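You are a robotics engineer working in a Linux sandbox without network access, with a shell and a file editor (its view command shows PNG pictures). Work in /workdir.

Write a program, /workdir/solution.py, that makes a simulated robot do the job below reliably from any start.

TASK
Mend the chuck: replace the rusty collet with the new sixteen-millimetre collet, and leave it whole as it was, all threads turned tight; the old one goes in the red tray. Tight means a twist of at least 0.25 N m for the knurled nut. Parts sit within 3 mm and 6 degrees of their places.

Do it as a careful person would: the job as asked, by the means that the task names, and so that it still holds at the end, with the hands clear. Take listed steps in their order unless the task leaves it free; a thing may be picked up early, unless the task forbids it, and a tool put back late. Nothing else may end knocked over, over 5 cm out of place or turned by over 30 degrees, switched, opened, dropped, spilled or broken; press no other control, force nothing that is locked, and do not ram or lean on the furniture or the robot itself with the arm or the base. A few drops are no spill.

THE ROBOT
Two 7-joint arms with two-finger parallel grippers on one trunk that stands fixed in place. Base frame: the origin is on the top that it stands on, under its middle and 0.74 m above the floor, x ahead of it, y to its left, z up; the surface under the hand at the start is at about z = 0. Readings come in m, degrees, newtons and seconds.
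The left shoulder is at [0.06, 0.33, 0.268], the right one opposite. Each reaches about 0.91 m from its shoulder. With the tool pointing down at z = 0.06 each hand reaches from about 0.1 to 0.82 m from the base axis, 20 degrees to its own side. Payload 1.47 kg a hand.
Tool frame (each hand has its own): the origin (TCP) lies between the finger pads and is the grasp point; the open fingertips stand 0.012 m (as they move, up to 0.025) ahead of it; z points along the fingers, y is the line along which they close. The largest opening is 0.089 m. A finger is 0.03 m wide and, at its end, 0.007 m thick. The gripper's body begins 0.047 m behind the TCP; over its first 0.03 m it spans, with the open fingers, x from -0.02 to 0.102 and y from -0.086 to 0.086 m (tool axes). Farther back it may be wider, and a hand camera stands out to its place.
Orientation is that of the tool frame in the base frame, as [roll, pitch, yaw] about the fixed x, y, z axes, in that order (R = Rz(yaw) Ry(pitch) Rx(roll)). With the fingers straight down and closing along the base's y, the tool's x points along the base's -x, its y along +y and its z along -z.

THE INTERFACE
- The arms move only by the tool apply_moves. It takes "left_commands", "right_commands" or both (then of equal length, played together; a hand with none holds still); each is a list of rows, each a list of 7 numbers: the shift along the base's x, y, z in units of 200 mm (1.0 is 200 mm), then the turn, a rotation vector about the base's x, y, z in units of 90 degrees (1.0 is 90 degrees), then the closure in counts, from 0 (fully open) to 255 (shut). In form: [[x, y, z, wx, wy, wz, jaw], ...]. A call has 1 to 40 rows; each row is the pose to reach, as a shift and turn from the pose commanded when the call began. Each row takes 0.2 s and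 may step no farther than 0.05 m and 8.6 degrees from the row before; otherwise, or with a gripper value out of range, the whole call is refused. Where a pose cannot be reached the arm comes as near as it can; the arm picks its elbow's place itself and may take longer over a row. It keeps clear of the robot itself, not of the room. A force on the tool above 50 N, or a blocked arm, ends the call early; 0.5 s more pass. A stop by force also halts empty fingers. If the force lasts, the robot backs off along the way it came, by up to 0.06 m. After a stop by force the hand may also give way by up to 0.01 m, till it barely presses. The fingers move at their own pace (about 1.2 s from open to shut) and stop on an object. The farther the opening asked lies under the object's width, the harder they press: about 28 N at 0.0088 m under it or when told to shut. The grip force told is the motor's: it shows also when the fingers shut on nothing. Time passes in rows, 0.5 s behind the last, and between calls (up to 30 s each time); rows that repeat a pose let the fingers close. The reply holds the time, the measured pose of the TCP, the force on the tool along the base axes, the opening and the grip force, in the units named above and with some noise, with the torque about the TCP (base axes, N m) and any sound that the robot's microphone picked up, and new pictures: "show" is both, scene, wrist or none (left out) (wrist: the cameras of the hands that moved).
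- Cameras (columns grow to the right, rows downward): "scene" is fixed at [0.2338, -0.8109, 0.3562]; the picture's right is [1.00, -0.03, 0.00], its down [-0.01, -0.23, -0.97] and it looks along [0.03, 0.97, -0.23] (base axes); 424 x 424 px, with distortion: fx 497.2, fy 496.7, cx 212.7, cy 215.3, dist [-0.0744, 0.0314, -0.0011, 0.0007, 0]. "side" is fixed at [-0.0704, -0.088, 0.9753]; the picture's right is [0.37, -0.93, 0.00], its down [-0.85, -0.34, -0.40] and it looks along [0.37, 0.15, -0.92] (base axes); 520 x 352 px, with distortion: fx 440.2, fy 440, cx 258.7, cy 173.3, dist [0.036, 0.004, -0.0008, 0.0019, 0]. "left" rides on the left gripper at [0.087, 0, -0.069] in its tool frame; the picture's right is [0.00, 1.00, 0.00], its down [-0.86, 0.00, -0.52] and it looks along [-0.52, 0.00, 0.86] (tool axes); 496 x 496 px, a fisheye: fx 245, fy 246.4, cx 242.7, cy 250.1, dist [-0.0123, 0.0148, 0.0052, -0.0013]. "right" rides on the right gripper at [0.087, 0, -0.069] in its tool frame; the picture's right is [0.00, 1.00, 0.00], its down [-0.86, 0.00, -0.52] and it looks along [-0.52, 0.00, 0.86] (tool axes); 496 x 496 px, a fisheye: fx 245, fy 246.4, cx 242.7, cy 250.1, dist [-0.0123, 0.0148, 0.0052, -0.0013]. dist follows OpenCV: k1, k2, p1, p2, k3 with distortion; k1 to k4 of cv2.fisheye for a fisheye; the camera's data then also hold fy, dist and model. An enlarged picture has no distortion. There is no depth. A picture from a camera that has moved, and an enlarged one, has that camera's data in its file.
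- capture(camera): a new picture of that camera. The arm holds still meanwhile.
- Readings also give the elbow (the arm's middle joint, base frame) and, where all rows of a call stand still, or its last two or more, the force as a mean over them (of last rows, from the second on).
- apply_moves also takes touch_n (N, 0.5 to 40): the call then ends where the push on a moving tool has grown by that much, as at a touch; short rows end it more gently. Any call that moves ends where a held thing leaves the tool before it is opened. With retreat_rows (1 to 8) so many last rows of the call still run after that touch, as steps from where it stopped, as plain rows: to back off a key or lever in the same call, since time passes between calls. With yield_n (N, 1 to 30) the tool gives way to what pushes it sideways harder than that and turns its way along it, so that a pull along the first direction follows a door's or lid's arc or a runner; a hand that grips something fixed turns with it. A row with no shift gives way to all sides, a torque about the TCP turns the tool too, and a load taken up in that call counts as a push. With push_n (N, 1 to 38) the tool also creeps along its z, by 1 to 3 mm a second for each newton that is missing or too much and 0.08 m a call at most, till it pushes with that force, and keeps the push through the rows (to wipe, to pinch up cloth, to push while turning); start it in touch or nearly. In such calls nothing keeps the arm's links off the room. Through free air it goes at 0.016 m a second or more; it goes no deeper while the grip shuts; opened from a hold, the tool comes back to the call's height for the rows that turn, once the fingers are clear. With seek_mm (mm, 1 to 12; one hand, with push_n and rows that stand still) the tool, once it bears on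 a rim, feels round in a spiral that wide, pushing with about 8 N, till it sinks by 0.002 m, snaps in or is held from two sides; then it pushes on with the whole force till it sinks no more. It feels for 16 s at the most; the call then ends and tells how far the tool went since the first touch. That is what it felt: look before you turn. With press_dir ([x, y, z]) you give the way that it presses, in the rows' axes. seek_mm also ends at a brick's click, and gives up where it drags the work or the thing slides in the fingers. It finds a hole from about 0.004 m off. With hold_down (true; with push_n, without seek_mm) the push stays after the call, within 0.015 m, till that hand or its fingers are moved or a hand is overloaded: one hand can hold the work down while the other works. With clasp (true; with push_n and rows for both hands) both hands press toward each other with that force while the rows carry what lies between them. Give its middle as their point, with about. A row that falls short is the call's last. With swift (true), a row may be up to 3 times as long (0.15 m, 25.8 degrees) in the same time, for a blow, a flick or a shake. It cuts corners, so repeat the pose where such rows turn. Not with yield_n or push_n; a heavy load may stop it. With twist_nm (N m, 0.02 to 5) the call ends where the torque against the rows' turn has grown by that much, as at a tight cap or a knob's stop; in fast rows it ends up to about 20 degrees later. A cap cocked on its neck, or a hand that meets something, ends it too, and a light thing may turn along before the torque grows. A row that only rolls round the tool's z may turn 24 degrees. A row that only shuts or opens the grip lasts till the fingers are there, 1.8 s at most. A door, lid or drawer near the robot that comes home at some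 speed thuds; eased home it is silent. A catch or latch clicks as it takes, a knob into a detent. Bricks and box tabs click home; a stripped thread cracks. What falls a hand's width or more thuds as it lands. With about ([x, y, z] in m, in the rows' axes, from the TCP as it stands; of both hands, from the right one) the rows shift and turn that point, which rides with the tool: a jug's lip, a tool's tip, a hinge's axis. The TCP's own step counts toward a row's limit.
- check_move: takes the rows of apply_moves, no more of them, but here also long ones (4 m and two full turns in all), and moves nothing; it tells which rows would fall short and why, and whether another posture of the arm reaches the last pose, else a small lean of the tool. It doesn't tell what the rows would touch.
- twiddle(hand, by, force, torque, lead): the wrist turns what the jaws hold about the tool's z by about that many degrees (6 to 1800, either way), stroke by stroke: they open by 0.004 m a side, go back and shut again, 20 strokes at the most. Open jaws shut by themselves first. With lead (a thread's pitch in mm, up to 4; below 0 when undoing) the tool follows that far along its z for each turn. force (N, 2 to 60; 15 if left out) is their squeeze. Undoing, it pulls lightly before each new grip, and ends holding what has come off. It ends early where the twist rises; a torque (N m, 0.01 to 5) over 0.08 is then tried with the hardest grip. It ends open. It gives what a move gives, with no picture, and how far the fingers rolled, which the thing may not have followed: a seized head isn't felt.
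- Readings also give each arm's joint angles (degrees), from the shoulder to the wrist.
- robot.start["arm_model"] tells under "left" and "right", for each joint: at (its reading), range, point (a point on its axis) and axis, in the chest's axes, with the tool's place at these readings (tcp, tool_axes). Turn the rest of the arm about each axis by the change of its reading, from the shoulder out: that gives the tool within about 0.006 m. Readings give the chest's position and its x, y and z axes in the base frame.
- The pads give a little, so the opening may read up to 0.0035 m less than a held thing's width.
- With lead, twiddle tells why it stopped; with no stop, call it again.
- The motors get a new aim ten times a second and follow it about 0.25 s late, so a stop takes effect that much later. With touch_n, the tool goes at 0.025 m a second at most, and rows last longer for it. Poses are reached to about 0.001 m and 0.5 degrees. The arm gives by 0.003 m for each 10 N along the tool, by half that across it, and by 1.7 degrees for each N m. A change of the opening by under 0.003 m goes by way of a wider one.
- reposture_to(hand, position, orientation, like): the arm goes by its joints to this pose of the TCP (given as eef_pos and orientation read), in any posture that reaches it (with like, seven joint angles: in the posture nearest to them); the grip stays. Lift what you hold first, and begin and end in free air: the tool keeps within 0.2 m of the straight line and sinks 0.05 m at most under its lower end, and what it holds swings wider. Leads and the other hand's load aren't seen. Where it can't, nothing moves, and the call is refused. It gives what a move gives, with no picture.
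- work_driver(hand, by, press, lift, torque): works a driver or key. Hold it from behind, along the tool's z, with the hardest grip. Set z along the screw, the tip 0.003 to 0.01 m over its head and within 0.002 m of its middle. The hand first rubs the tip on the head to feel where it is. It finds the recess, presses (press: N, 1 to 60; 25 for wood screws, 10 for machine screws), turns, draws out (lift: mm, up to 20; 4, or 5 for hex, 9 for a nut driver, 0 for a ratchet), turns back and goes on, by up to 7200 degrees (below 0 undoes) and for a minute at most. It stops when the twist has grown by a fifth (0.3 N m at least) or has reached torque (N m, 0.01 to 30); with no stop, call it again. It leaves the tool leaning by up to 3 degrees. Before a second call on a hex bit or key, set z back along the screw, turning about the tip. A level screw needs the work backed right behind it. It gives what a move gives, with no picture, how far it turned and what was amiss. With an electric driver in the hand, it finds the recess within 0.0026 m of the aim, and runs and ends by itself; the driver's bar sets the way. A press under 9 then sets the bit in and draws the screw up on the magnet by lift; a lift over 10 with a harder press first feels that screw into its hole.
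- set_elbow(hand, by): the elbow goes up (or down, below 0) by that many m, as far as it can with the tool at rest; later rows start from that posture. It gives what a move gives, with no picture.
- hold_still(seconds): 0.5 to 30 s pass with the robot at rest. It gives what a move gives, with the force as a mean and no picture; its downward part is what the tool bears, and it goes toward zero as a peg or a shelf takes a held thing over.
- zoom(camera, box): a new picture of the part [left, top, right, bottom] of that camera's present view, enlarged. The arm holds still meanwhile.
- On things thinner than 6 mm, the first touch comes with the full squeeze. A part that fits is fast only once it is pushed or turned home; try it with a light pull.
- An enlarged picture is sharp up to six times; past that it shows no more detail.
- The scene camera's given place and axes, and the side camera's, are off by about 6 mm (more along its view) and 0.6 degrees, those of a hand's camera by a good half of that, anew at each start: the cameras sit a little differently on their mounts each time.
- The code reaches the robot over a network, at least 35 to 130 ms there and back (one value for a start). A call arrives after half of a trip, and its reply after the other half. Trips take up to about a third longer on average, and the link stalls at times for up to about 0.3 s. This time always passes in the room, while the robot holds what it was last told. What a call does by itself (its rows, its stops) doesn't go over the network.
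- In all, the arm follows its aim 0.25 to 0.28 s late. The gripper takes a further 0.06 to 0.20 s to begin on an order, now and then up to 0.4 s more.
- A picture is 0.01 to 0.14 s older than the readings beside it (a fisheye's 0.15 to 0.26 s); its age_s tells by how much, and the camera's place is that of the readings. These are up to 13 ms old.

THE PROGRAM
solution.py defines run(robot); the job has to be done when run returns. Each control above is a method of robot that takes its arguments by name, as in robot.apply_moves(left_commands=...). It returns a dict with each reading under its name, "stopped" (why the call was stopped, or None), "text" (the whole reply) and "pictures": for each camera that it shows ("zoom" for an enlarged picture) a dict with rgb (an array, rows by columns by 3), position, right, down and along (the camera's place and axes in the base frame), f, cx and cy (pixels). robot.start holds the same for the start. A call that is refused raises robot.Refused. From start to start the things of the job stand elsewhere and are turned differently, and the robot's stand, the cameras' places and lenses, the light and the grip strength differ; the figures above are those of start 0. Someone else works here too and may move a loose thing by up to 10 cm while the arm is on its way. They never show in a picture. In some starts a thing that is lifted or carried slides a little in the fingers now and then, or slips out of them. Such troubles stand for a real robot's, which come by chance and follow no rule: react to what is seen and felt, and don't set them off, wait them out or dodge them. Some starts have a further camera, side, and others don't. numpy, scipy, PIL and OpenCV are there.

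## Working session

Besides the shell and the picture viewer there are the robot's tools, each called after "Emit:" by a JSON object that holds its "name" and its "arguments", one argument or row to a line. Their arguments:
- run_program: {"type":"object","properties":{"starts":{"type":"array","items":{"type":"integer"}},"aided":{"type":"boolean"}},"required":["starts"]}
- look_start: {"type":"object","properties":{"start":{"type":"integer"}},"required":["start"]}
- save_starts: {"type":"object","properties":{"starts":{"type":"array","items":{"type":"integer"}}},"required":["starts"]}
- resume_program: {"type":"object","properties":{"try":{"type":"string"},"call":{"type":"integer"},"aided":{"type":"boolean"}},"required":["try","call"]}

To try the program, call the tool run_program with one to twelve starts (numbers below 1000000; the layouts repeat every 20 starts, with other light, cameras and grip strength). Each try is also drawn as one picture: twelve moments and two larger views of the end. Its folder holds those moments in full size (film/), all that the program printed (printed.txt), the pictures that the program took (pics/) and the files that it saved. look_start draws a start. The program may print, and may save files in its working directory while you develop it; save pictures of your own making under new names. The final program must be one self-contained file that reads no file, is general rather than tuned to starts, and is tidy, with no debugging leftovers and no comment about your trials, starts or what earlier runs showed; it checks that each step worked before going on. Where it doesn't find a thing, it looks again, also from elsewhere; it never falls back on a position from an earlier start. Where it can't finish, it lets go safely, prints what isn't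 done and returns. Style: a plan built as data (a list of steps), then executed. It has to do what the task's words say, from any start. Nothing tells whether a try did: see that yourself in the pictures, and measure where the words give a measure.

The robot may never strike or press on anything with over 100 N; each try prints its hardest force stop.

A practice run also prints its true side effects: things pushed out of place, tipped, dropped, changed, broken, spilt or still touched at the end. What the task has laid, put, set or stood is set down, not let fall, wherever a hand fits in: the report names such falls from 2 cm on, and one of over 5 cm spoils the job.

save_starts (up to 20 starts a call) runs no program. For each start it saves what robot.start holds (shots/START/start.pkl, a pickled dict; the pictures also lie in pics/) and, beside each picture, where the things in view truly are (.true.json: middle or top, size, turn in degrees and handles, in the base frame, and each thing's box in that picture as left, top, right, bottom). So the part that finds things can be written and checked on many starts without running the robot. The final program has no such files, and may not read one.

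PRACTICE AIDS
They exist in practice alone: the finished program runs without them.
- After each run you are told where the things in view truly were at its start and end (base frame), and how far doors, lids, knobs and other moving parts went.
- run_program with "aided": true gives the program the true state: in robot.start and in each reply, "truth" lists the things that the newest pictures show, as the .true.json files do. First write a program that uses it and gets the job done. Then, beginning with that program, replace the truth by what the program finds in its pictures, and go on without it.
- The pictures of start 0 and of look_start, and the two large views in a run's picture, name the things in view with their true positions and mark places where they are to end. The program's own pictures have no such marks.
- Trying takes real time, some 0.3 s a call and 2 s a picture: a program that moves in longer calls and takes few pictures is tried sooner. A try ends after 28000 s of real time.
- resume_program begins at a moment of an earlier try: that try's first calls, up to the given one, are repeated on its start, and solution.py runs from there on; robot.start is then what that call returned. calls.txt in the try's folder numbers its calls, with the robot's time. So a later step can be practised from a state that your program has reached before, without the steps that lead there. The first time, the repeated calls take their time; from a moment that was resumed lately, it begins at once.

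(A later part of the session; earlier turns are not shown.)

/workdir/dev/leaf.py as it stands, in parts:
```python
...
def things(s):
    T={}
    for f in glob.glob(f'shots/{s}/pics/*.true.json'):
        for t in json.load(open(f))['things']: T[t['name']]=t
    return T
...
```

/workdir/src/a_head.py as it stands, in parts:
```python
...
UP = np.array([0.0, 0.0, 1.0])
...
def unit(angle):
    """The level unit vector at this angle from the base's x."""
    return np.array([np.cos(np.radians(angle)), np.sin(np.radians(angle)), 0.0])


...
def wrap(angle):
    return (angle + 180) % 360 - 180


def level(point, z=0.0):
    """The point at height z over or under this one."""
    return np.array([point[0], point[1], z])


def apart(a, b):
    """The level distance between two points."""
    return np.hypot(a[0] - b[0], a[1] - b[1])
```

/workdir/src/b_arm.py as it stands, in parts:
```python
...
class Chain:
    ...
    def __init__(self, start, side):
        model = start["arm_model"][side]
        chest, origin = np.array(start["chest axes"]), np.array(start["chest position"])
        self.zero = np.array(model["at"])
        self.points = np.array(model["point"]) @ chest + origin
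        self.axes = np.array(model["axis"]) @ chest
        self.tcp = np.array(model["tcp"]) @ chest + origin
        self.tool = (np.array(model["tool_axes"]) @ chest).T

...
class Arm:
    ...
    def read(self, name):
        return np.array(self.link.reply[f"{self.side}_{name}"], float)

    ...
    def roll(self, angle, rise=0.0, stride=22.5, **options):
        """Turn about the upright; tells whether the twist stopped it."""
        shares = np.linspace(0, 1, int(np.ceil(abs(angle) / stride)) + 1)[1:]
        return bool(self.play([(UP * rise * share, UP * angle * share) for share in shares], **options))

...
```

View /workdir/view/a.png

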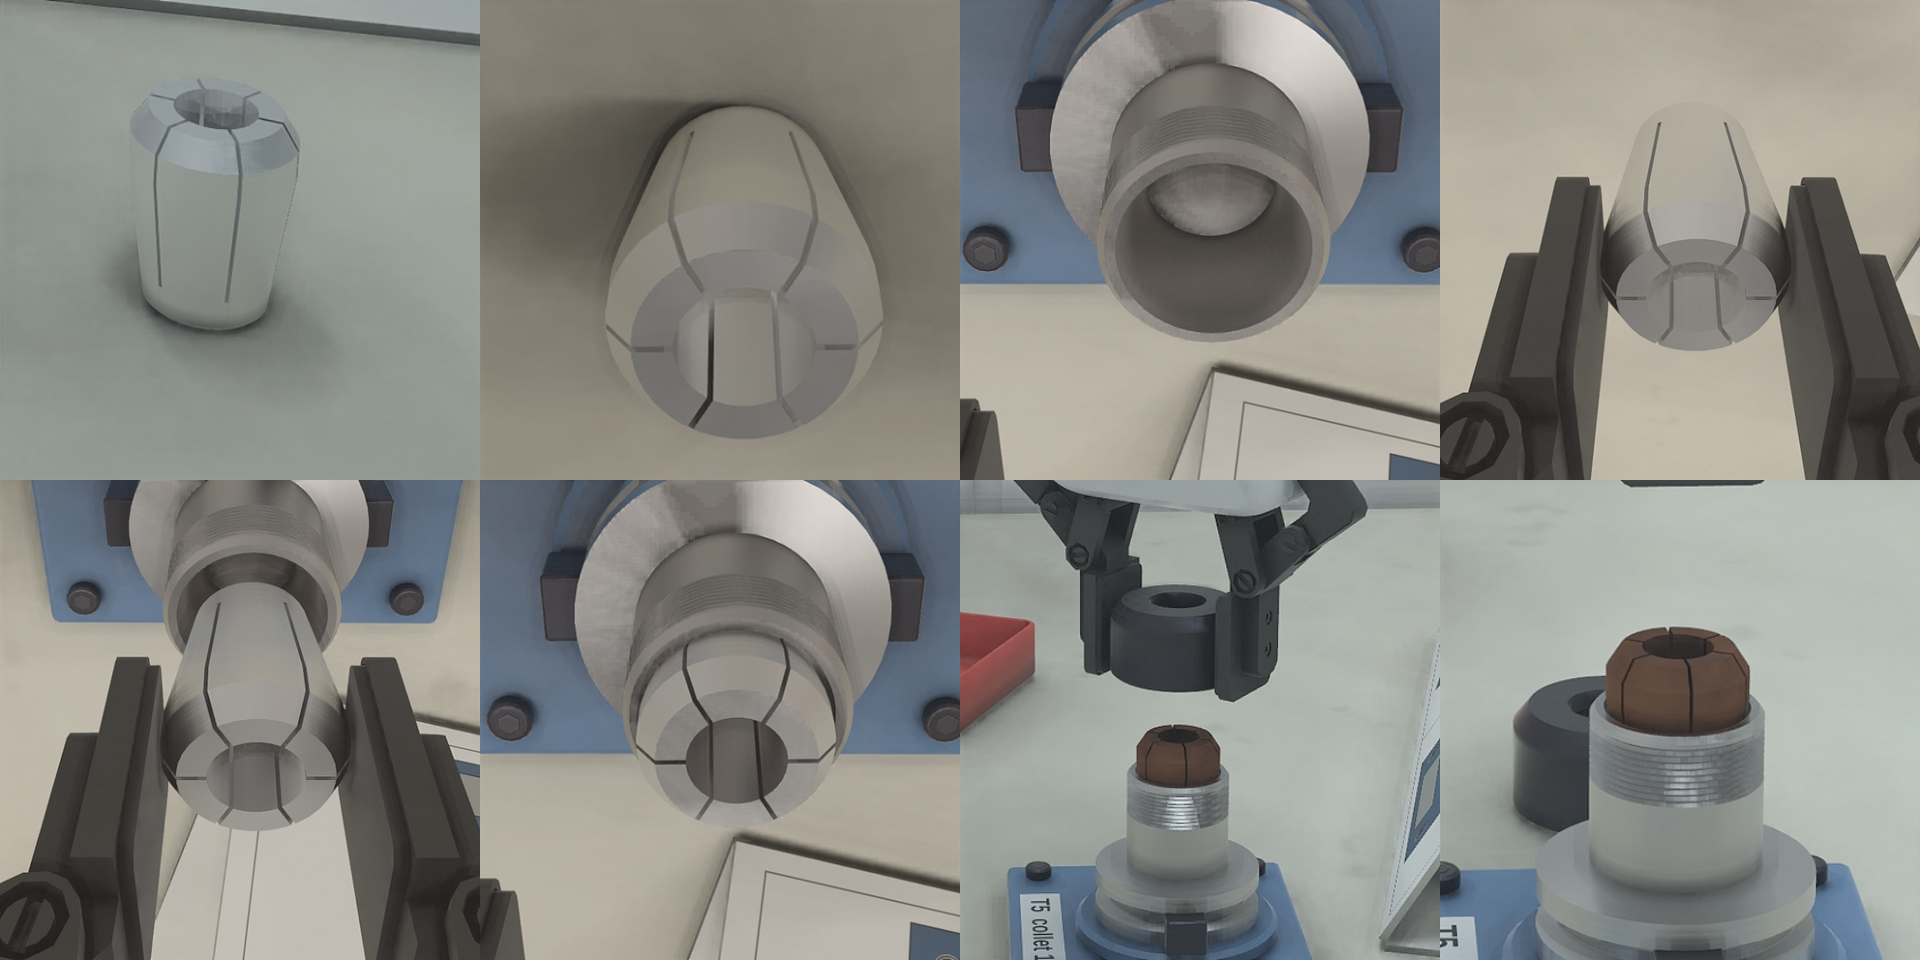

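```bash
cd /workdir && cat > src/c_view.py <<'E'

# ---------------------------------------------------------------- pictures

class View:
    """A picture of a hand camera, plain (fisheye) or enlarged (no distortion)."""

    def __init__(self, picture, shift=0.0):
        self.picture = picture
        self.position = np.array(picture["position"]) + shift
        self.axes = np.array([picture[name] for name in ("right", "down", "along")])
        self.tone = np.log(picture["rgb"].astype(np.float32) + 12)

    def project(self, points):
        picture = self.picture
        x, y, z = np.moveaxis((points - self.position) @ self.axes.T, -1, 0)
        if picture.get("model") == "fisheye":
            off_axis = np.hypot(x, y) + 1e-9
            angle = np.arctan2(off_axis, z)
            scale = angle * np.polyval([*picture["dist"][::-1], 1], np.minimum(angle, 1.3) ** 2) / off_axis
        else:
            scale = 1 / np.maximum(z, 1e-3)
        return np.stack([picture["f"] * scale * x + picture["cx"],
                         picture.get("fy", picture["f"]) * scale * y + picture["cy"]], -1)

    def sample(self, image, points):
        """What an image laid over the picture holds at a table of points; 0 outside."""
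        return cv2.remap(image, self.project(points).astype(np.float32), None, cv2.INTER_LINEAR)

    def pixels_per_metre(self, point):
        return np.linalg.norm(np.diff(self.project(point + np.outer([0, 0.001], self.axes[0])), axis=0)) / 0.001


# A round part: its profile as (radius, height) from the foot up, the radii of the
# circles on its top face, and the number of its slits.
Shape = namedtuple("Shape", "profile circles slits")
NUT = Shape(((0.025, 0.0), (0.025, 0.023), (0.021, 0.028)), (0.0105,), 0)
COLLET = Shape(((0.012, 0.0), (0.0163, 0.035), (0.013, 0.041)), (0.008,), 6)
SOCKET = Shape(((0.02, -0.02), (0.02, 0.0)), (0.017,), 0)

Fit = namedtuple("Fit", "foot axis score")


def spokes(axis, angles):
    """Unit vectors across an axis."""
    first = np.cross(axis, [0.6, 0.48, 0.64])
    first /= np.linalg.norm(first)
    return np.outer(np.cos(angles), first) + np.outer(np.sin(angles), np.cross(axis, first))


def edges_of(shape, foot, axis, eye):
    """Points on the edges of a part that show from the eye, and the edges' directions."""
    out = spokes(axis, np.linspace(0, 2 * np.pi, 48, endpoint=False))
    rings = [foot + radius * out + height * axis for radius, height in shape.profile]
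    facing = [np.full(len(out), (eye - foot) @ axis < 0)]
    points, directions = [], []
    for low, high, (dr, dh) in zip(rings, rings[1:], np.diff(shape.profile, axis=0)):
        facing.append(np.sum((dh * out - dr * axis) * (eye - low), axis=1) > 0)
        for limb in np.flatnonzero(facing[-1] != np.roll(facing[-1], 1)):
            for share in np.arange(0.002, dh, 0.0025) / dh:
                points.append([low[limb] + share * (high[limb] - low[limb])])
                directions.append([high[limb] - low[limb]])
    facing.append(np.full(len(out), (eye - rings[-1][0]) @ axis > 0))
    shown = [below | above for below, above in zip(facing, facing[1:])]
    for radius in shape.circles:
        rings.append(foot + radius * out + shape.profile[-1][1] * axis)
        shown.append(facing[-1])
    for ring, seen in zip(rings, shown):
        points.append(ring[seen])
        directions.append(np.cross(axis, out[seen]))
    return np.vstack(points), np.vstack(directions)


def slits_of(shape, foot, axis, eye, phases):
    """Points along a collet's slits for each turn about its axis, and which of them show."""
    line = np.array([*shape.profile, (shape.circles[0], shape.profile[-1][1])])
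    out = spokes(axis, (phases[:, None] + np.arange(shape.slits)).ravel() * 2 * np.pi / shape.slits)
    points, shown = [], []
    for start, (dr, dh), shares in zip(line, np.diff(line, axis=0), ((0.3, 0.5, 0.7, 0.9), (0.25, 0.75), (0.25, 0.75))):
        for share in shares:
            points.append(foot + (start[0] + share * dr) * out + (start[1] + share * dh) * axis)
            sight = eye - points[-1]
            shown.append(np.sum((dh * out - dr * axis) * sight, axis=1)
                         > 0.2 * np.hypot(dr, dh) * np.linalg.norm(sight, axis=1))
    return np.stack(points, 1).reshape(len(phases), -1, 3), np.stack(shown, 1).reshape(len(phases), -1)


class Matcher:
    """Rates how well a round part's edges and slits lie on those in a picture."""

    def __init__(self, view, shape, near, blur):
        self.view, self.shape = view, shape
        scale = view.pixels_per_metre(near)
        sigma = max(1.0, blur * scale)
        smooth = cv2.GaussianBlur(view.tone, (0, 0), sigma)
        dx, dy = (cv2.Sobel(smooth, -1, *order, scale=sigma / 8) for order in ((1, 0), (0, 1)))
        along, across, mixed = (dx * dx).sum(2), (dy * dy).sum(2), (dx * dy).sum(2)
        self.edges = np.dstack([along - across, 2 * mixed]) / (
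            np.sqrt(along + across) + 0.03)[..., None] ** 2
        grey = cv2.GaussianBlur(view.tone.mean(2), (0, 0), max(0.7, 0.00015 * scale))
        width = 2 * int(0.0008 * scale + 1) + 1
        dark = cv2.morphologyEx(grey, cv2.MORPH_BLACKHAT, cv2.getStructuringElement(cv2.MORPH_ELLIPSE, (width, width)))
        self.slits = cv2.GaussianBlur(dark ** 2 / (dark ** 2 + 0.07 ** 2), (0, 0), sigma)
        self.slits *= max(1.0, blur / 0.0004)
        self.phases = np.arange(0, 1, max(blur, 0.0003) / 0.01)

    def rate(self, foot, axis, shifts):
        view = self.view
        points, directions = edges_of(self.shape, foot, axis, view.position)
        tangent = view.project(points + 0.01 * directions / np.linalg.norm(directions, axis=1)[:, None] / 10) - view.project(points)
        twice = 2 * np.arctan2(tangent[:, 1], tangent[:, 0])
        found = view.sample(self.edges, points + shifts[:, None])
        scores = -(found[..., 0] * np.cos(twice) + found[..., 1] * np.sin(twice)).mean(1)
        if self.shape.slits:
            points, shown = slits_of(self.shape, foot, axis, view.position, self.phases)
            found = view.sample(self.slits, points.reshape(-1, 3) + shifts[:, None]).reshape(len(shifts), *shown.shape)
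            by_phase = (found * shown).sum(2) / np.maximum(shown.sum(1), 1)
            scores = scores + 0.5 * (by_phase.max(1) - np.median(by_phase, axis=1))
        return scores


def lattice(directions, step, count):
    """Shifts of up to count steps either way along each of the directions."""
    ticks = np.meshgrid(*[np.arange(-count, count + 1) * step] * len(directions))
    return np.stack(ticks, -1).reshape(-1, len(directions)) @ directions


def fit_part(view, shape, foot, reach, free=np.eye(3)[:2], axes=(UP,)):
    """The place within reach of a guess, and the axis among those given, that suit a part best."""
    stages = ((0.0008, 0.0012, int(np.ceil(reach / 0.0012))), (0.0004, 0.0005, 4), (0.0002, 0.00015, 4))
    for blur, step, count in stages:
        matcher, shifts = Matcher(view, shape, foot, blur), lattice(free, step, count)
        scores = np.array([matcher.rate(foot, axis, shifts) for axis in axes])
        best_axis, best_shift = np.unravel_index(scores.argmax(), scores.shape)
        foot, axes = foot + shifts[best_shift], [axes[best_axis]]
    return Fit(foot, axes[0], float(scores.max()))

E
cat > dev/lib.py <<'E'
import sys,os,json,pickle,glob,numpy as np,cv2
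os.chdir('/workdir')
def load(*parts):
    g={}
    exec(compile(''.join(open(f'src/{p}.py').read() for p in parts),'core','exec'),g)
    return g
def pic(path):
    d=json.load(open(path[:-4]+'.json')); d=d.get('camera',d) if isinstance(d.get('camera'),dict) else d
    d={k:(np.array(v) if isinstance(v,list) else v) for k,v in d.items()}
    d['rgb']=cv2.imread(path)[...,::-1].copy(); return d
def draw(G,view,shape,fit,size=480,text='',gamma=0.7):
    im=(255*(view.picture['rgb'][...,::-1]/255.)**gamma).astype('u1').copy()
    P,_=G['edges_of'](shape,fit.foot,fit.axis,view.position)
    for p in view.project(P): cv2.circle(im,tuple(int(v) for v in np.clip(p*16,-1e5,1e5)),16,(0,255,0),-1,cv2.LINE_AA,4)
    im=cv2.resize(im,(size,size),interpolation=cv2.INTER_AREA)
    cv2.putText(im,text,(3,14),0,0.45,(0,255,255),1)
    return im
def sheet(ims,cols,out='view/a.png'):
    ims=list(ims)
    while len(ims)%cols: ims.append(np.zeros_like(ims[0]))
    cv2.imwrite(out,np.vstack([np.hstack(ims[i:i+cols]) for i in range(0,len(ims),cols)]))
np.set_printoptions(suppress=True,precision=4,linewidth=200)
E
cat runs/002_start0/pics/013_zoom.json; cat > dev/t1.py <<'E'
from lib import *
import time
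G=load('a_head','b_arm','c_view'); globals().update({k:v for k,v in G.items() if not k.startswith('__')})
cases=[('012_start1/pics/017',NUT,[.305,-.16,.069]),('012_start1/pics/024',NUT,[.305,-.16,.069]),('012_start1/pics/029',NUT,[.305,-.16,.069]),('012_start1/pics/010',NUT,[.305,-.16,.069]),
('012_start1/pics/008',COLLET,[.202,-.197,0]),('002_start0/pics/013',COLLET,[.418,-.244,0]),('002_start0/pics/004',COLLET,[.418,-.244,0]),('006_start0/pics/061',COLLET,[.305,-.11,.051]),('005_start0/pics/028',COLLET,[.305,-.11,.051]),('006_start0/pics/046',SOCKET,[.305,-.11,.075]),('002_start0/pics/009',NUT,[.305,-.11,.069]),('002_start0/pics/003',NUT,[.305,-.11,.069])]
ims=[]
for n,sh,f in cases:
    v=View(pic(f'runs/{n}_zoom.png')); t=time.time()
    fit=fit_part(v,sh,np.array(f,float),0.02)
    fit3=fit_part(v,sh,fit.foot,0.006,np.eye(3))
    print(n,(fit.foot-f)*1e3,round(fit.score,2),(fit3.foot-f)*1e3,round(fit3.score,2),round(time.time()-t,2))
    ims.append(draw(G,v,sh,fit3,text=n))
sheet(ims,4)
E
python3 dev/t1.py
```

```text
{"position": [0.3329, -0.2425, 0.168], "right": [0.0007, 1.0, -0.0017], "down": [0.8565, 0.0003, 0.5162], "along": [0.5162, -0.0018, -0.8565], "f": 1393.9, "cx": 248.9, "cy": 292.8, "age_s": 0.186}012_start1/pics/017 [-0.05  0.2   0.  ] 0.47 [-0.95  1.1   1.8 ] 0.59 0.35
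012_start1/pics/024 [0.55 0.55 0.  ] 0.47 [1.35 1.2  1.45] 0.55 0.32
012_start1/pics/029 [ 1.2  -0.35  0.  ] 0.55 [ 1.55 -1.2   1.65] 0.64 0.31
012_start1/pics/010 [2.05 1.05 0.  ] 0.7 [2.05 1.05 0.1 ] 0.7 0.3
012_start1/pics/008 [1.2  1.55 0.  ] 0.86 [-2.7  0.2 -7.8] 0.9 0.76
002_start0/pics/013 [0.  3.8 0. ] 0.77 [0.  3.8 0. ] 0.77 0.71
002_start0/pics/004 [2.4 8.8 0. ] 0.73 [ 5.   16.55 -4.3 ] 0.75 0.65
006_start0/pics/061 [0.5  3.95 0.  ] 0.78 [0.2  3.95 0.45] 0.78 0.69
005_start0/pics/028 [0.5  3.75 0.  ] 0.76 [ 1.45  3.9  -1.5 ] 0.74 0.68
006_start0/pics/046 [1.8  4.45 0.  ] 0.38 [ 4.9   5.15 -4.6 ] 0.36 0.29
002_start0/pics/009 [-0.85  4.1   0.  ] 0.57 [-1.   4.1  0.3] 0.57 0.29
002_start0/pics/003 [0.5  7.55 0.  ] 0.62 [0.5  7.55 0.  ] 0.62 0.21
```

View /workdir/view/a.png

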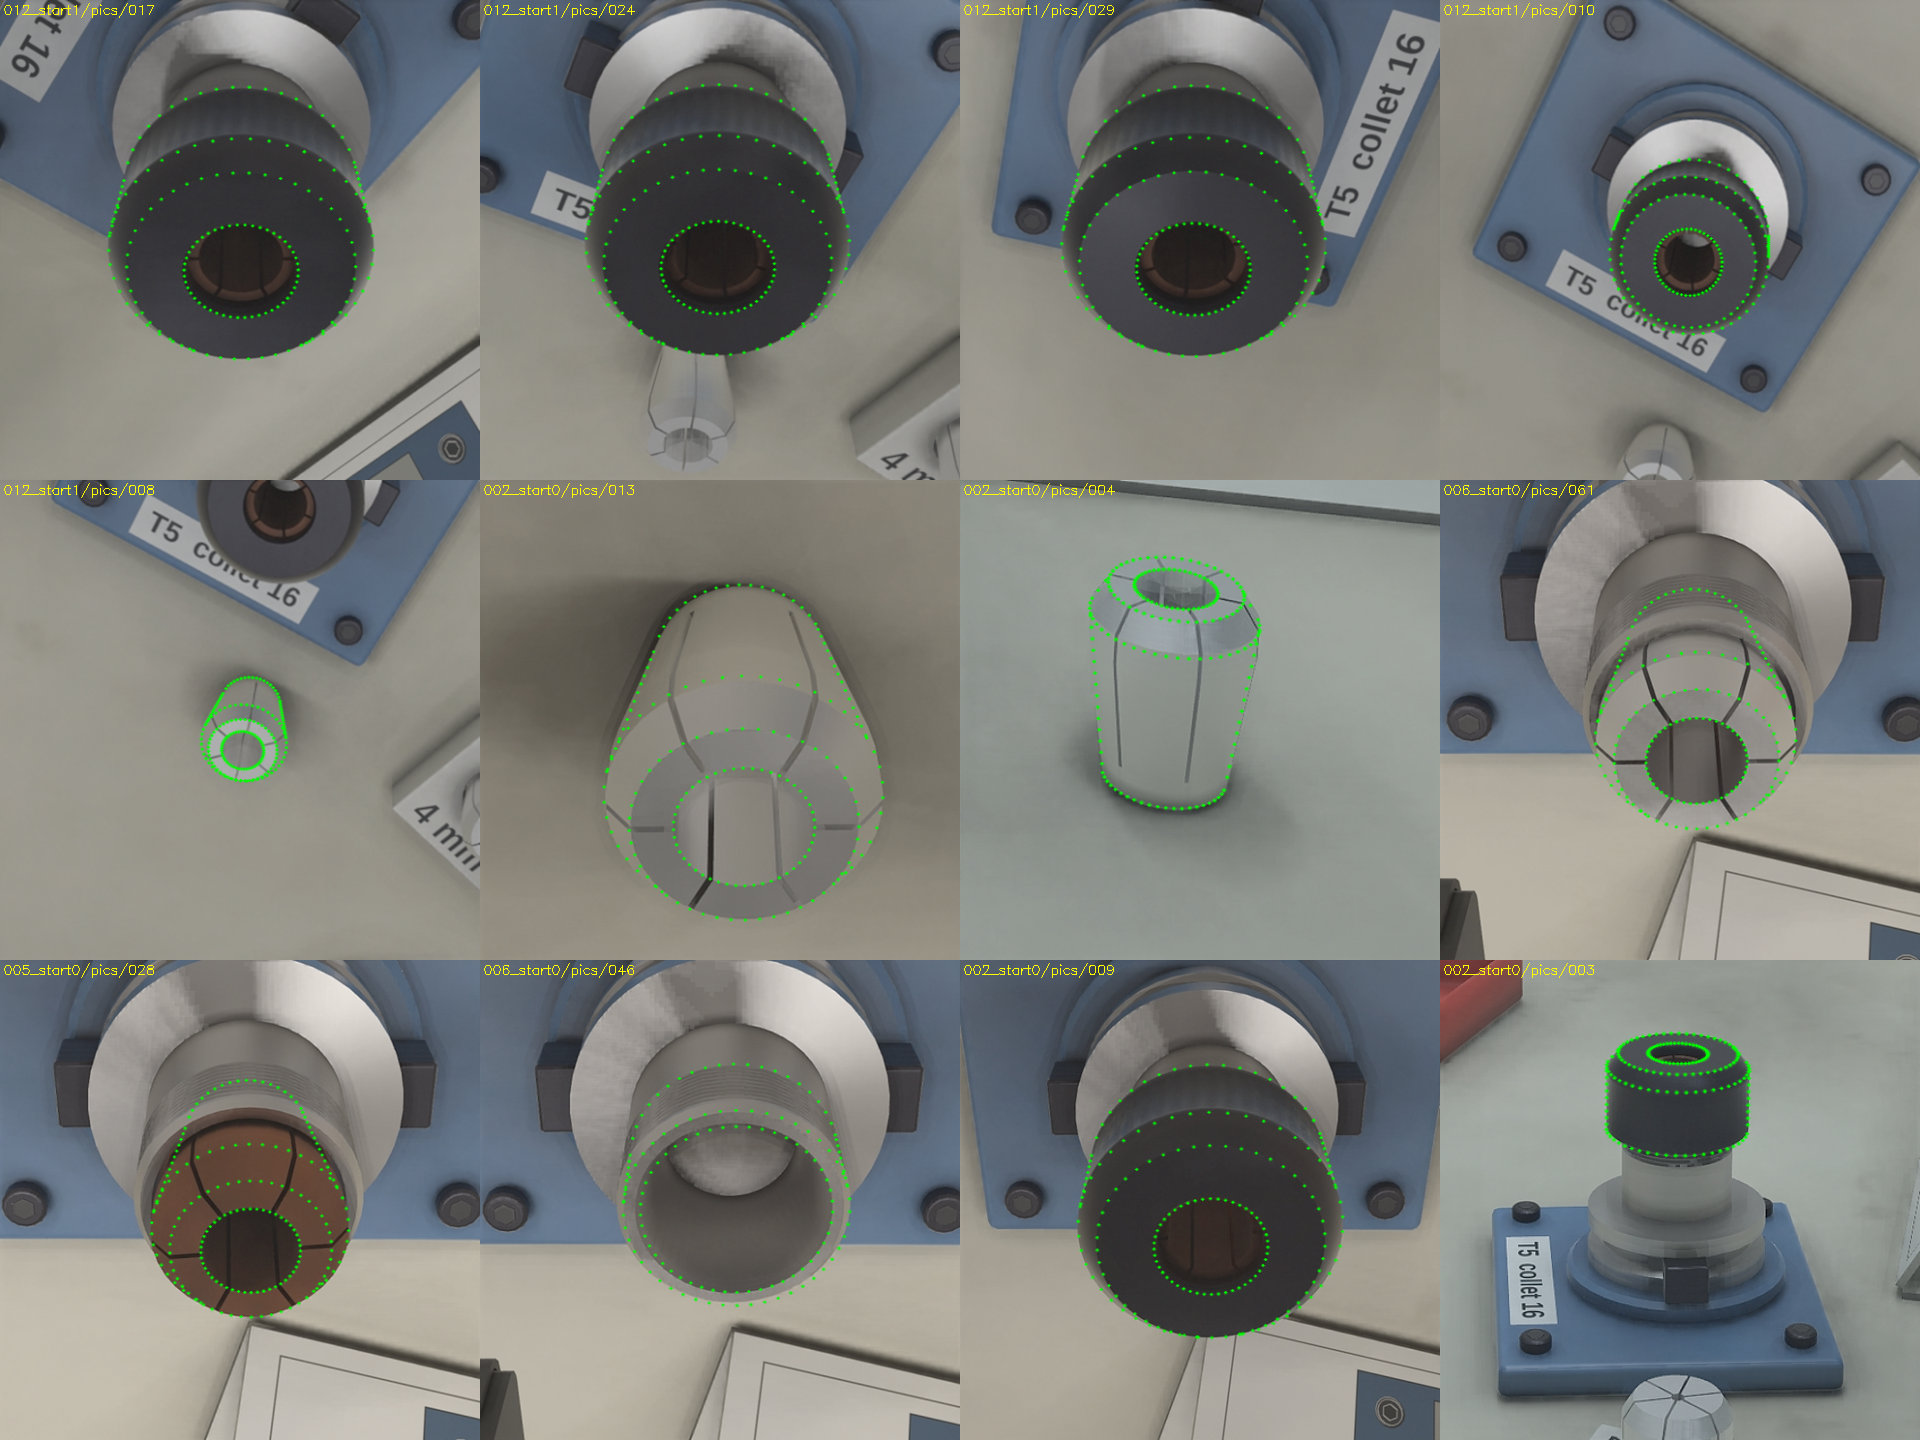

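```bash
cd /workdir && cat > dev/t2.py <<'E'
from lib import *
from scipy.optimize import minimize
G=load('a_head','b_arm','c_view'); globals().update({k:v for k,v in G.items() if not k.startswith('__')})
def tune(cases,make,p0,steps):
    V=[View(pic(f'runs/{n}_zoom.png')) for n,f in cases]; F=[fit_part(v,make(p0),np.array(f,float),0.02).foot for v,(n,f) in zip(V,cases)]
    p=np.array(p0,float)
    for blur in (0.0004,0.0002):
        M=[Matcher(v,make(p),f,blur) for v,f in zip(V,F)]
        def total(p,keep=False):
            t=0
            for i,(m,v) in enumerate(zip(M,V)):
                m.shape=make(p); ray=F[i]+0.02*UP-v.position; ray/=np.linalg.norm(ray)
                sh=lattice(np.vstack([spokes(ray,np.array([0,np.pi/2])),5*ray]),blur/3,3)
                s=m.rate(F[i],UP,sh); t+=s.max()
                if keep: F[i]=F[i]+sh[s.argmax()]
            return t/len(M)
        for it in range(4):
            total(p,True)
            for j in range(len(p)):
                c=[p+np.eye(len(p))[j]*k*blur/2 for k in range(-3,4)]
                p=c[int(np.argmax([total(x) for x in c]))]; total(p,True)
        print(p*1e3,total(p))
    for (n,f),x in zip(cases,F): print('  ',n,(x-f)*1e3)
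    return [draw(G,v,make(p),Fit(f,UP,0),size=400) for v,f in zip(V,F)]
n1=[.305,-.16,.069]
ims=tune([('012_start1/pics/017',n1),('012_start1/pics/024',n1),('012_start1/pics/029',n1),('002_start0/pics/009',[.305,-.11,.069]),('002_start0/pics/003',[.305,-.11,.069])],lambda p:Shape(((0.025,0),(0.025,p[0]),(p[1],p[2])),(p[3],),0),[0.023,0.021,0.028,0.0105],0)
ims+=tune([('002_start0/pics/013',[.418,-.244,0]),('002_start0/pics/004',[.418,-.244,0]),('006_start0/pics/061',[.305,-.11,.051]),('005_start0/pics/028',[.305,-.11,.051])],lambda p:Shape(((p[0],0),(p[1],p[2]),(p[3],p[4])),(0.008,),6),[0.012,0.0163,0.035,0.013,0.041],0)
ims+=tune([('006_start0/pics/046',[.305,-.11,.0755])],lambda p:Shape(((0.02,p[0]),(0.02,0)),(p[1],),0),[-0.032,0.017],0)
sheet(ims,5)
E
python3 dev/t2.py
```

```text
[21.  21.2 27.6 10.7] 0.6995749021293969
[20.5 21.1 27.1 10.8] 0.6577549531916229
   012_start1/pics/017 [-0.9114  0.9649  2.4646]
   012_start1/pics/024 [1.2025 1.2489 2.2197]
   012_start1/pics/029 [ 1.5241 -0.9223  1.9913]
   002_start0/pics/009 [-0.8376  4.021   0.7876]
   002_start0/pics/003 [0.6921 9.0903 0.3415]
[11.8 16.5 35.8 13.  41. ] 0.7681037228112346
[12.1 16.3 35.6 12.9 40.7] 0.8047165940760934
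   002_start0/pics/013 [ 0.2931  3.8134 -0.2161]
   002_start0/pics/004 [ 3.7729 12.8567 -1.9012]
   006_start0/pics/061 [0.228  3.9653 0.6119]
   005_start0/pics/028 [0.5985 3.8172 0.0563]
[-34.4  16.8] 0.6361042016268701
[-34.3  16.7] 0.49457516296125853
   006_start0/pics/046 [0.7805 4.4526 1.161 ]
```

View /workdir/view/a.png

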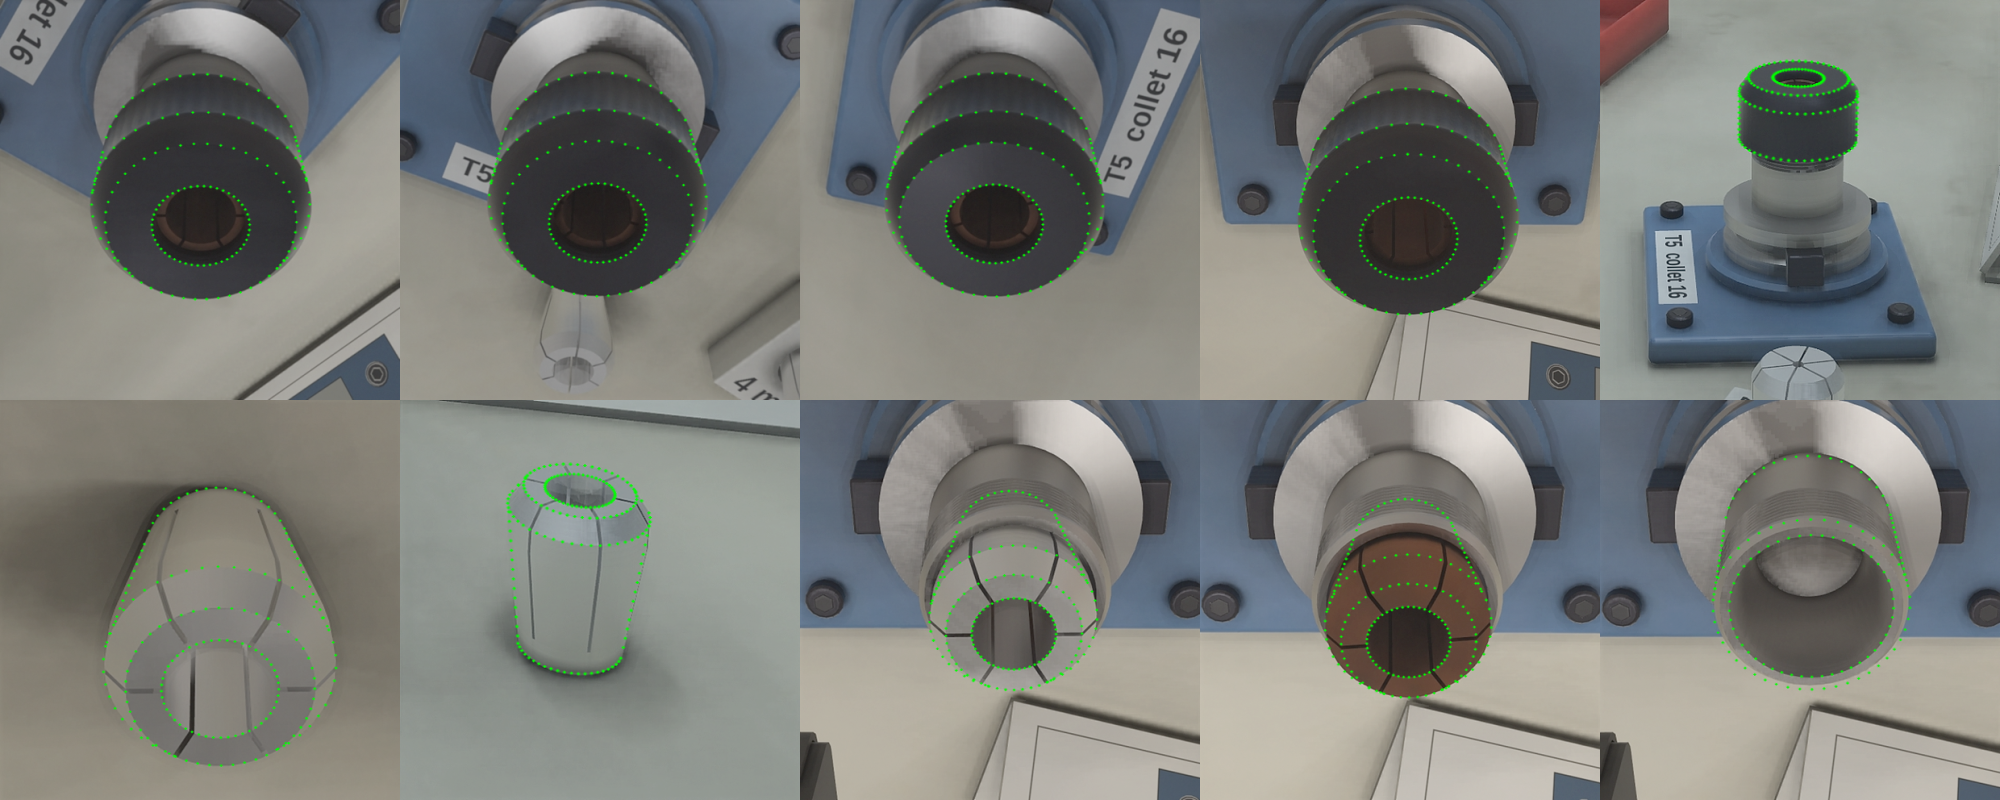

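```bash
cd /workdir && python3 - <<'E'
s=open('src/c_view.py').read()
s=s.replace("NUT = Shape(((0.025, 0.0), (0.025, 0.023), (0.021, 0.028)), (0.0105,), 0)","NUT = Shape(((0.025, 0.0005), (0.025, 0.021), (0.0211, 0.0276)), (0.0108,), 0)")
s=s.replace("COLLET = Shape(((0.012, 0.0), (0.0163, 0.035), (0.013, 0.041)), (0.008,), 6)","COLLET = Shape(((0.012, 0.0), (0.0163, 0.0357), (0.013, 0.041)), (0.008,), 6)")
s=s.replace("SOCKET = Shape(((0.02, -0.02), (0.02, 0.0)), (0.017,), 0)","SOCKET = Shape(((0.0196, -0.034), (0.0196, 0.0)), (0.0167,), 0)")
open('src/c_view.py','w').write(s)
E
cat > src/d_find.py <<'E'

# ---------------------------------------------------------------- the table from above

CELL = 0.002
GRID = np.stack(np.meshgrid(np.arange(-0.1, 0.76, CELL), np.arange(-0.7, 0.7, CELL), [0.0], indexing="ij"), -1)[:, :, 0]

Placed = namedtuple("Placed", "point yaw")

LEAFLET_HALF, LEAFLET_TOP, LEAFLET_SLOPE = (0.21, 0.097), 0.265, 0.53
LEAFLET_PRINT = (     # a height on the sheet, and where along it there is blue and bare paper
    (0.03, (-0.145, -0.065, 0.055, 0.155), (-0.195, -0.01, 0.025, 0.19)),
    (0.05, (-0.135, -0.05, 0.057, 0.155), (-0.19, -0.005, 0.025, 0.19)),
    (0.093, (0.07, 0.105, 0.14), (-0.17, -0.03, 0.02, 0.19)),
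    (0.125, (), (-0.15, -0.05, 0.06, 0.15)),
    (0.17, (-0.17, -0.09), (0.07,)))
TRAY_HALF, TRAY_TOP = (0.07, 0.055), 0.032


def ramp(values, low, high):
    return np.clip((values - low) / (high - low), 0, 1)


def ring_mean(plan, inner, outer):
    """For each cell, the mean over a ring round it."""
    ticks = np.arange(-round(outer / CELL), round(outer / CELL) + 1) * CELL
    radius = np.hypot(*np.meshgrid(ticks, ticks))
    kernel = ((radius >= inner) & (radius <= outer)).astype(np.float32)
    return cv2.filter2D(plan, -1, kernel / kernel.sum(), borderType=cv2.BORDER_CONSTANT)


def peaks(plan, least, spacing=0.03):
    """The places of a plan's maxima, the highest first."""
    tops = (plan == ndimage.maximum_filter(plan, int(2 * spacing / CELL))) & (plan > least)
    return list(GRID[tops][np.argsort(-plan[tops])])


def box_corners(placed, half, heights):
    return np.array([placed.point + a * half[0] * unit(placed.yaw) + b * half[1] * unit(placed.yaw + 90) + z * UP
                     for a in (-1, 1) for b in (-1, 1) for z in heights])


def leaflet_corners(leaflet):
    depths = ((-LEAFLET_HALF[1], 0), (LEAFLET_HALF[1], 0), (LEAFLET_SLOPE * LEAFLET_TOP - LEAFLET_HALF[1], LEAFLET_TOP))
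    return np.array([leaflet.point + side * LEAFLET_HALF[0] * unit(leaflet.yaw) + depth * unit(leaflet.yaw + 90) + z * UP
                     for side in (-1, 1) for depth, z in depths])


class Overview(View):
    """A whole fisheye picture, with its colours measured against the table's."""

    def __init__(self, picture, shift=0.0, white=None):
        super().__init__(picture, shift)
        rows, columns = np.indices(self.tone.shape[:2])
        sideways = np.abs(columns - picture["cx"])
        self.open = ((np.hypot(sideways, rows - picture["cy"]) < 255)
                     & ((rows < 285) | ((rows < 385) & (sideways < 60)))).astype(np.float32)
        self.white = np.median(self.tone[100:300, 130:360], axis=(0, 1)) if white is None else white
        red, green, blue = np.moveaxis(cv2.GaussianBlur(self.tone - self.white, (0, 0), 0.8), -1, 0)
        self.blue = ramp(blue - red, 0.3, 0.6)
        self.red = ramp(red - green, 0.5, 0.7) * ramp(blue - green, -0.25, -0.15)
        self.rust = ramp(red - green, 0.15, 0.3) * ramp(green - blue, 0.0, 0.08)
        self.black = ramp(-np.maximum(red, blue), 0.35, 0.7)
        grey = (red + green + blue) / 3
        self.busy = ramp(np.hypot(*(cv2.Sobel(grey, -1, *order, scale=1 / 8) for order in ((1, 0), (0, 1)))), 0.012, 0.05)
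        self.tinted = ramp(np.hypot(red - green, green - blue), 0.04, 0.1)

    def hide(self, corners, margin=3):
        """Leave out the part of the picture that a convex body fills."""
        lines = np.linspace(corners[:, None], corners[None], 5).reshape(-1, 3)
        outline = cv2.convexHull(np.clip(self.project(lines), -2000, 2000).astype(np.int32))
        cv2.fillConvexPoly(self.open, outline, 0)
        cv2.polylines(self.open, [outline], True, 0, 2 * margin)


def plan_of(views, quality, z, unseen=0.0):
    """A quality of the pictures as it would lie on the level z, averaged over the views."""
    seen = sum(view.sample(view.open, GRID + z * UP) for view in views)
    total = sum(view.sample(view.open * getattr(view, quality), GRID + z * UP) for view in views)
    return np.where(seen > 0.5, total / np.maximum(seen, 0.5), np.float32(unseen))


def find_leaflet(views):
    """The leaflet's easel, by the blue drawings on its sheet."""
    margin, marks = 70, []
    for z, blue, bare in LEAFLET_PRINT:
        plan = np.pad(cv2.GaussianBlur(plan_of(views, "blue", z), (0, 0), 2)[::2, ::2], margin)
        depth = LEAFLET_SLOPE * z - LEAFLET_HALF[1] + 0.003
        marks += [(plan, along, depth, weight) for weight, row in ((1, blue), (-1, bare)) for along in row]
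    best, found = 0.45 * sum(weight > 0 for *_, weight in marks), None
    places = GRID[::2, ::2]
    for yaw in range(-180, 180, 3):
        score = 0
        for plan, along, depth, weight in marks:
            i, j, _ = np.rint((along * unit(yaw) + depth * unit(yaw + 90)) / (2 * CELL)).astype(int) + margin
            score = score + weight * plan[i:i + places.shape[0], j:j + places.shape[1]]
        if score.max() > best:
            best, found = score.max(), Placed(places.reshape(-1, 3)[score.argmax()], yaw)
    return found


def find_chuck(views):
    """Places where a black nut stands over a blue plate, the likeliest first."""
    return peaks(ring_mean(plan_of(views, "blue", 0.012), 0.04, 0.056)
                 * ring_mean(plan_of(views, "black", 0.088), 0.0, 0.024), 0.15)


def find_tray(views):
    """The red tray, from the view that shows it whole and most nearly from above."""
    found = []
    for view in views:
        labels, count = ndimage.label(plan_of([view], "red", TRAY_TOP * 0.6) > 0.5)
        for label in np.flatnonzero(np.bincount(labels.ravel())[1:] > 0.005 / CELL ** 2) + 1:
            middle, size, yaw = cv2.minAreaRect(GRID[labels == label][:, :2].astype(np.float32))
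            misfit = np.abs(np.sort(size)[::-1] - np.multiply(TRAY_HALF, 2)).sum()
            if misfit < 0.05:
                found.append((misfit, Placed(level(middle), yaw if size[0] > size[1] else yaw + 90)))
    return min(found, key=lambda entry: entry[0])[1] if found else None


def find_blobs(views, quality, z, radius):
    """Places where a patch of some quality stands out from what is round it, the clearest first."""
    plan = plan_of(views, quality, z)
    return peaks(ring_mean(plan, 0.0, radius) - 0.7 * ring_mean(plan, 1.7 * radius, 2.5 * radius), 0.15)

E
cat > dev/t3.py <<'E'
from lib import *
from leaf import things
import time
G=load('a_head','b_arm','c_view','d_find'); globals().update({k:v for k,v in G.items() if not k.startswith('__')})
for s in range(20):
    st=pickle.load(open(f'shots/{s}/start.pkl','rb')); T=things(s); t=time.time()
    V=[Overview(st['pictures'][c]) for c in ('left','right')]
    lf=find_leaflet(V); o=f'{s} '
    if lf: 
        o+=f"leaf {np.round((lf.point-T['collet leaflet']['centre'])[:2]*1e3)} {lf.yaw-T['collet leaflet']['yaw']}"
        for v in V: v.hide(leaflet_corners(lf))
    ch=find_chuck(V); o+=f" chuck {[np.round((c-T['knurled nut']['centre'])[:2]*1e3).tolist() for c in ch]}"
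    tr=find_tray(V)
    if tr and 'scrap tray' in T: o+=f" tray {np.round((tr.point-T['scrap tray']['centre'])[:2]*1e3)} {wrap(2*(tr.yaw-T['scrap tray']['yaw']))/2:.0f}"
    else: o+=f' tray {tr}'
    for v in V:
        if tr: v.hide(box_corners(tr,TRAY_HALF,(0,TRAY_TOP)))
    B=find_blobs(V[1:],'busy',0.03,0.017)
    for n in ('sixteen','ten','four'):
        n+='-millimetre collet'
        if n in T and B: d=[apart(b,T[n]['centre']) for b in B]; o+=f" {n[:3]} #{np.argmin(d)} {min(d)*1e3:.0f}"
    print(o,len(B),round(time.time()-t,1))
E
python3 dev/t3.py
```

```text
0  chuck [[1.0, 6.0]] tray [1. 0.] 1 six #0 4 ten #20 4 fou #19 28 41 1.8
1 leaf [5. 3.] 1.0 chuck [[1.0, 0.0]] tray [ 1. -1.] 0 six #1 5 ten #12 4 fou #15 20 22 1.6
2 leaf [8. 1.] -1.0 chuck [[3.0, 0.0]] tray [2. 6.] 0 six #0 2 ten #8 5 fou #17 22 28 1.6
3  chuck [[5.0, 2.0]] tray [6. 5.] 0 six #0 4 ten #9 16 fou #3 14 35 1.7
4  chuck [[3.0, -6.0], [209.0, -60.0]] tray [25. -8.] 1 six #3 2 ten #13 116 fou #13 101 24 1.7
5 leaf [0. 2.] 0.0 chuck [[1.0, 2.0]] tray [ 2. -5.] -1 six #0 1 ten #12 18 fou #8 18 20 1.9
6 leaf [2. 6.] 0.0 chuck [[-1.0, -2.0]] tray [-4.  3.] -0 six #0 9 ten #3 1 fou #5 28 28 1.9
7  chuck [[-1.0, 0.0]] tray Placed(point=array([0.2217, 0.2396, 0.    ]), yaw=125.53767395019531) six #26 84 ten #19 4 fou #16 2 41 2.1
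8  chuck [] tray [ 1. -1.] 0 six #41 238 fou #41 43 47 2.0
9 leaf [1. 6.] -2.0 chuck [[-1.0, -2.0]] tray [2. 6.] -1 six #0 5 ten #8 1 fou #9 21 23 2.0
10 leaf [1. 5.] 2.0 chuck [[1.0, 2.0]] tray [-0. -2.] 0 six #0 6 ten #6 1 fou #3 22 15 2.1
11 leaf [ 1. -3.] -2.0 chuck [[-3.0, -4.0]] tray Placed(point=array([0.1728, 0.2286, 0.    ]), yaw=86.18592071533203) six #3 7 fou #7 33 30 1.8
12 leaf [2. 8.] 1.0 chuck [[1.0, 4.0]] tray [2. 3.] -0 six #1 1 ten #2 3 fou #13 3 24 1.8
13  chuck [[-3.0, 4.0]] tray None six #6 30 ten #20 6 fou #8 7 31 1.6
14  chuck [[-1.0, 3.0]] tray [4. 2.] -1 six #1 3 ten #15 6 fou #9 16 40 1.7
15 leaf [8. 5.] 1.0 chuck [[3.0, 0.0]] tray [6. 3.] 1 six #0 5 ten #11 14 fou #9 15 20 2.1
16  chuck [[7.0, 18.0]] tray [-4.  2.] -1 six #1 12 ten #12 8 fou #7 8 33 2.0
17 leaf [6. 6.] -1.0 chuck [] tray Placed(point=array([0.2826, 0.2228, 0.    ]), yaw=74.62373352050781) six #11 38 fou #26 33 34 2.0
18  chuck [[-5.0, 14.0]] tray [5. 4.] -1 six #0 6 ten #12 22 fou #10 22 32 1.9
19 leaf [5. 4.] 1.0 chuck [[7.0, -2.0]] tray [ 4. -3.] 1 six #15 128 ten #4 9 fou #7 13 18 2.1
```

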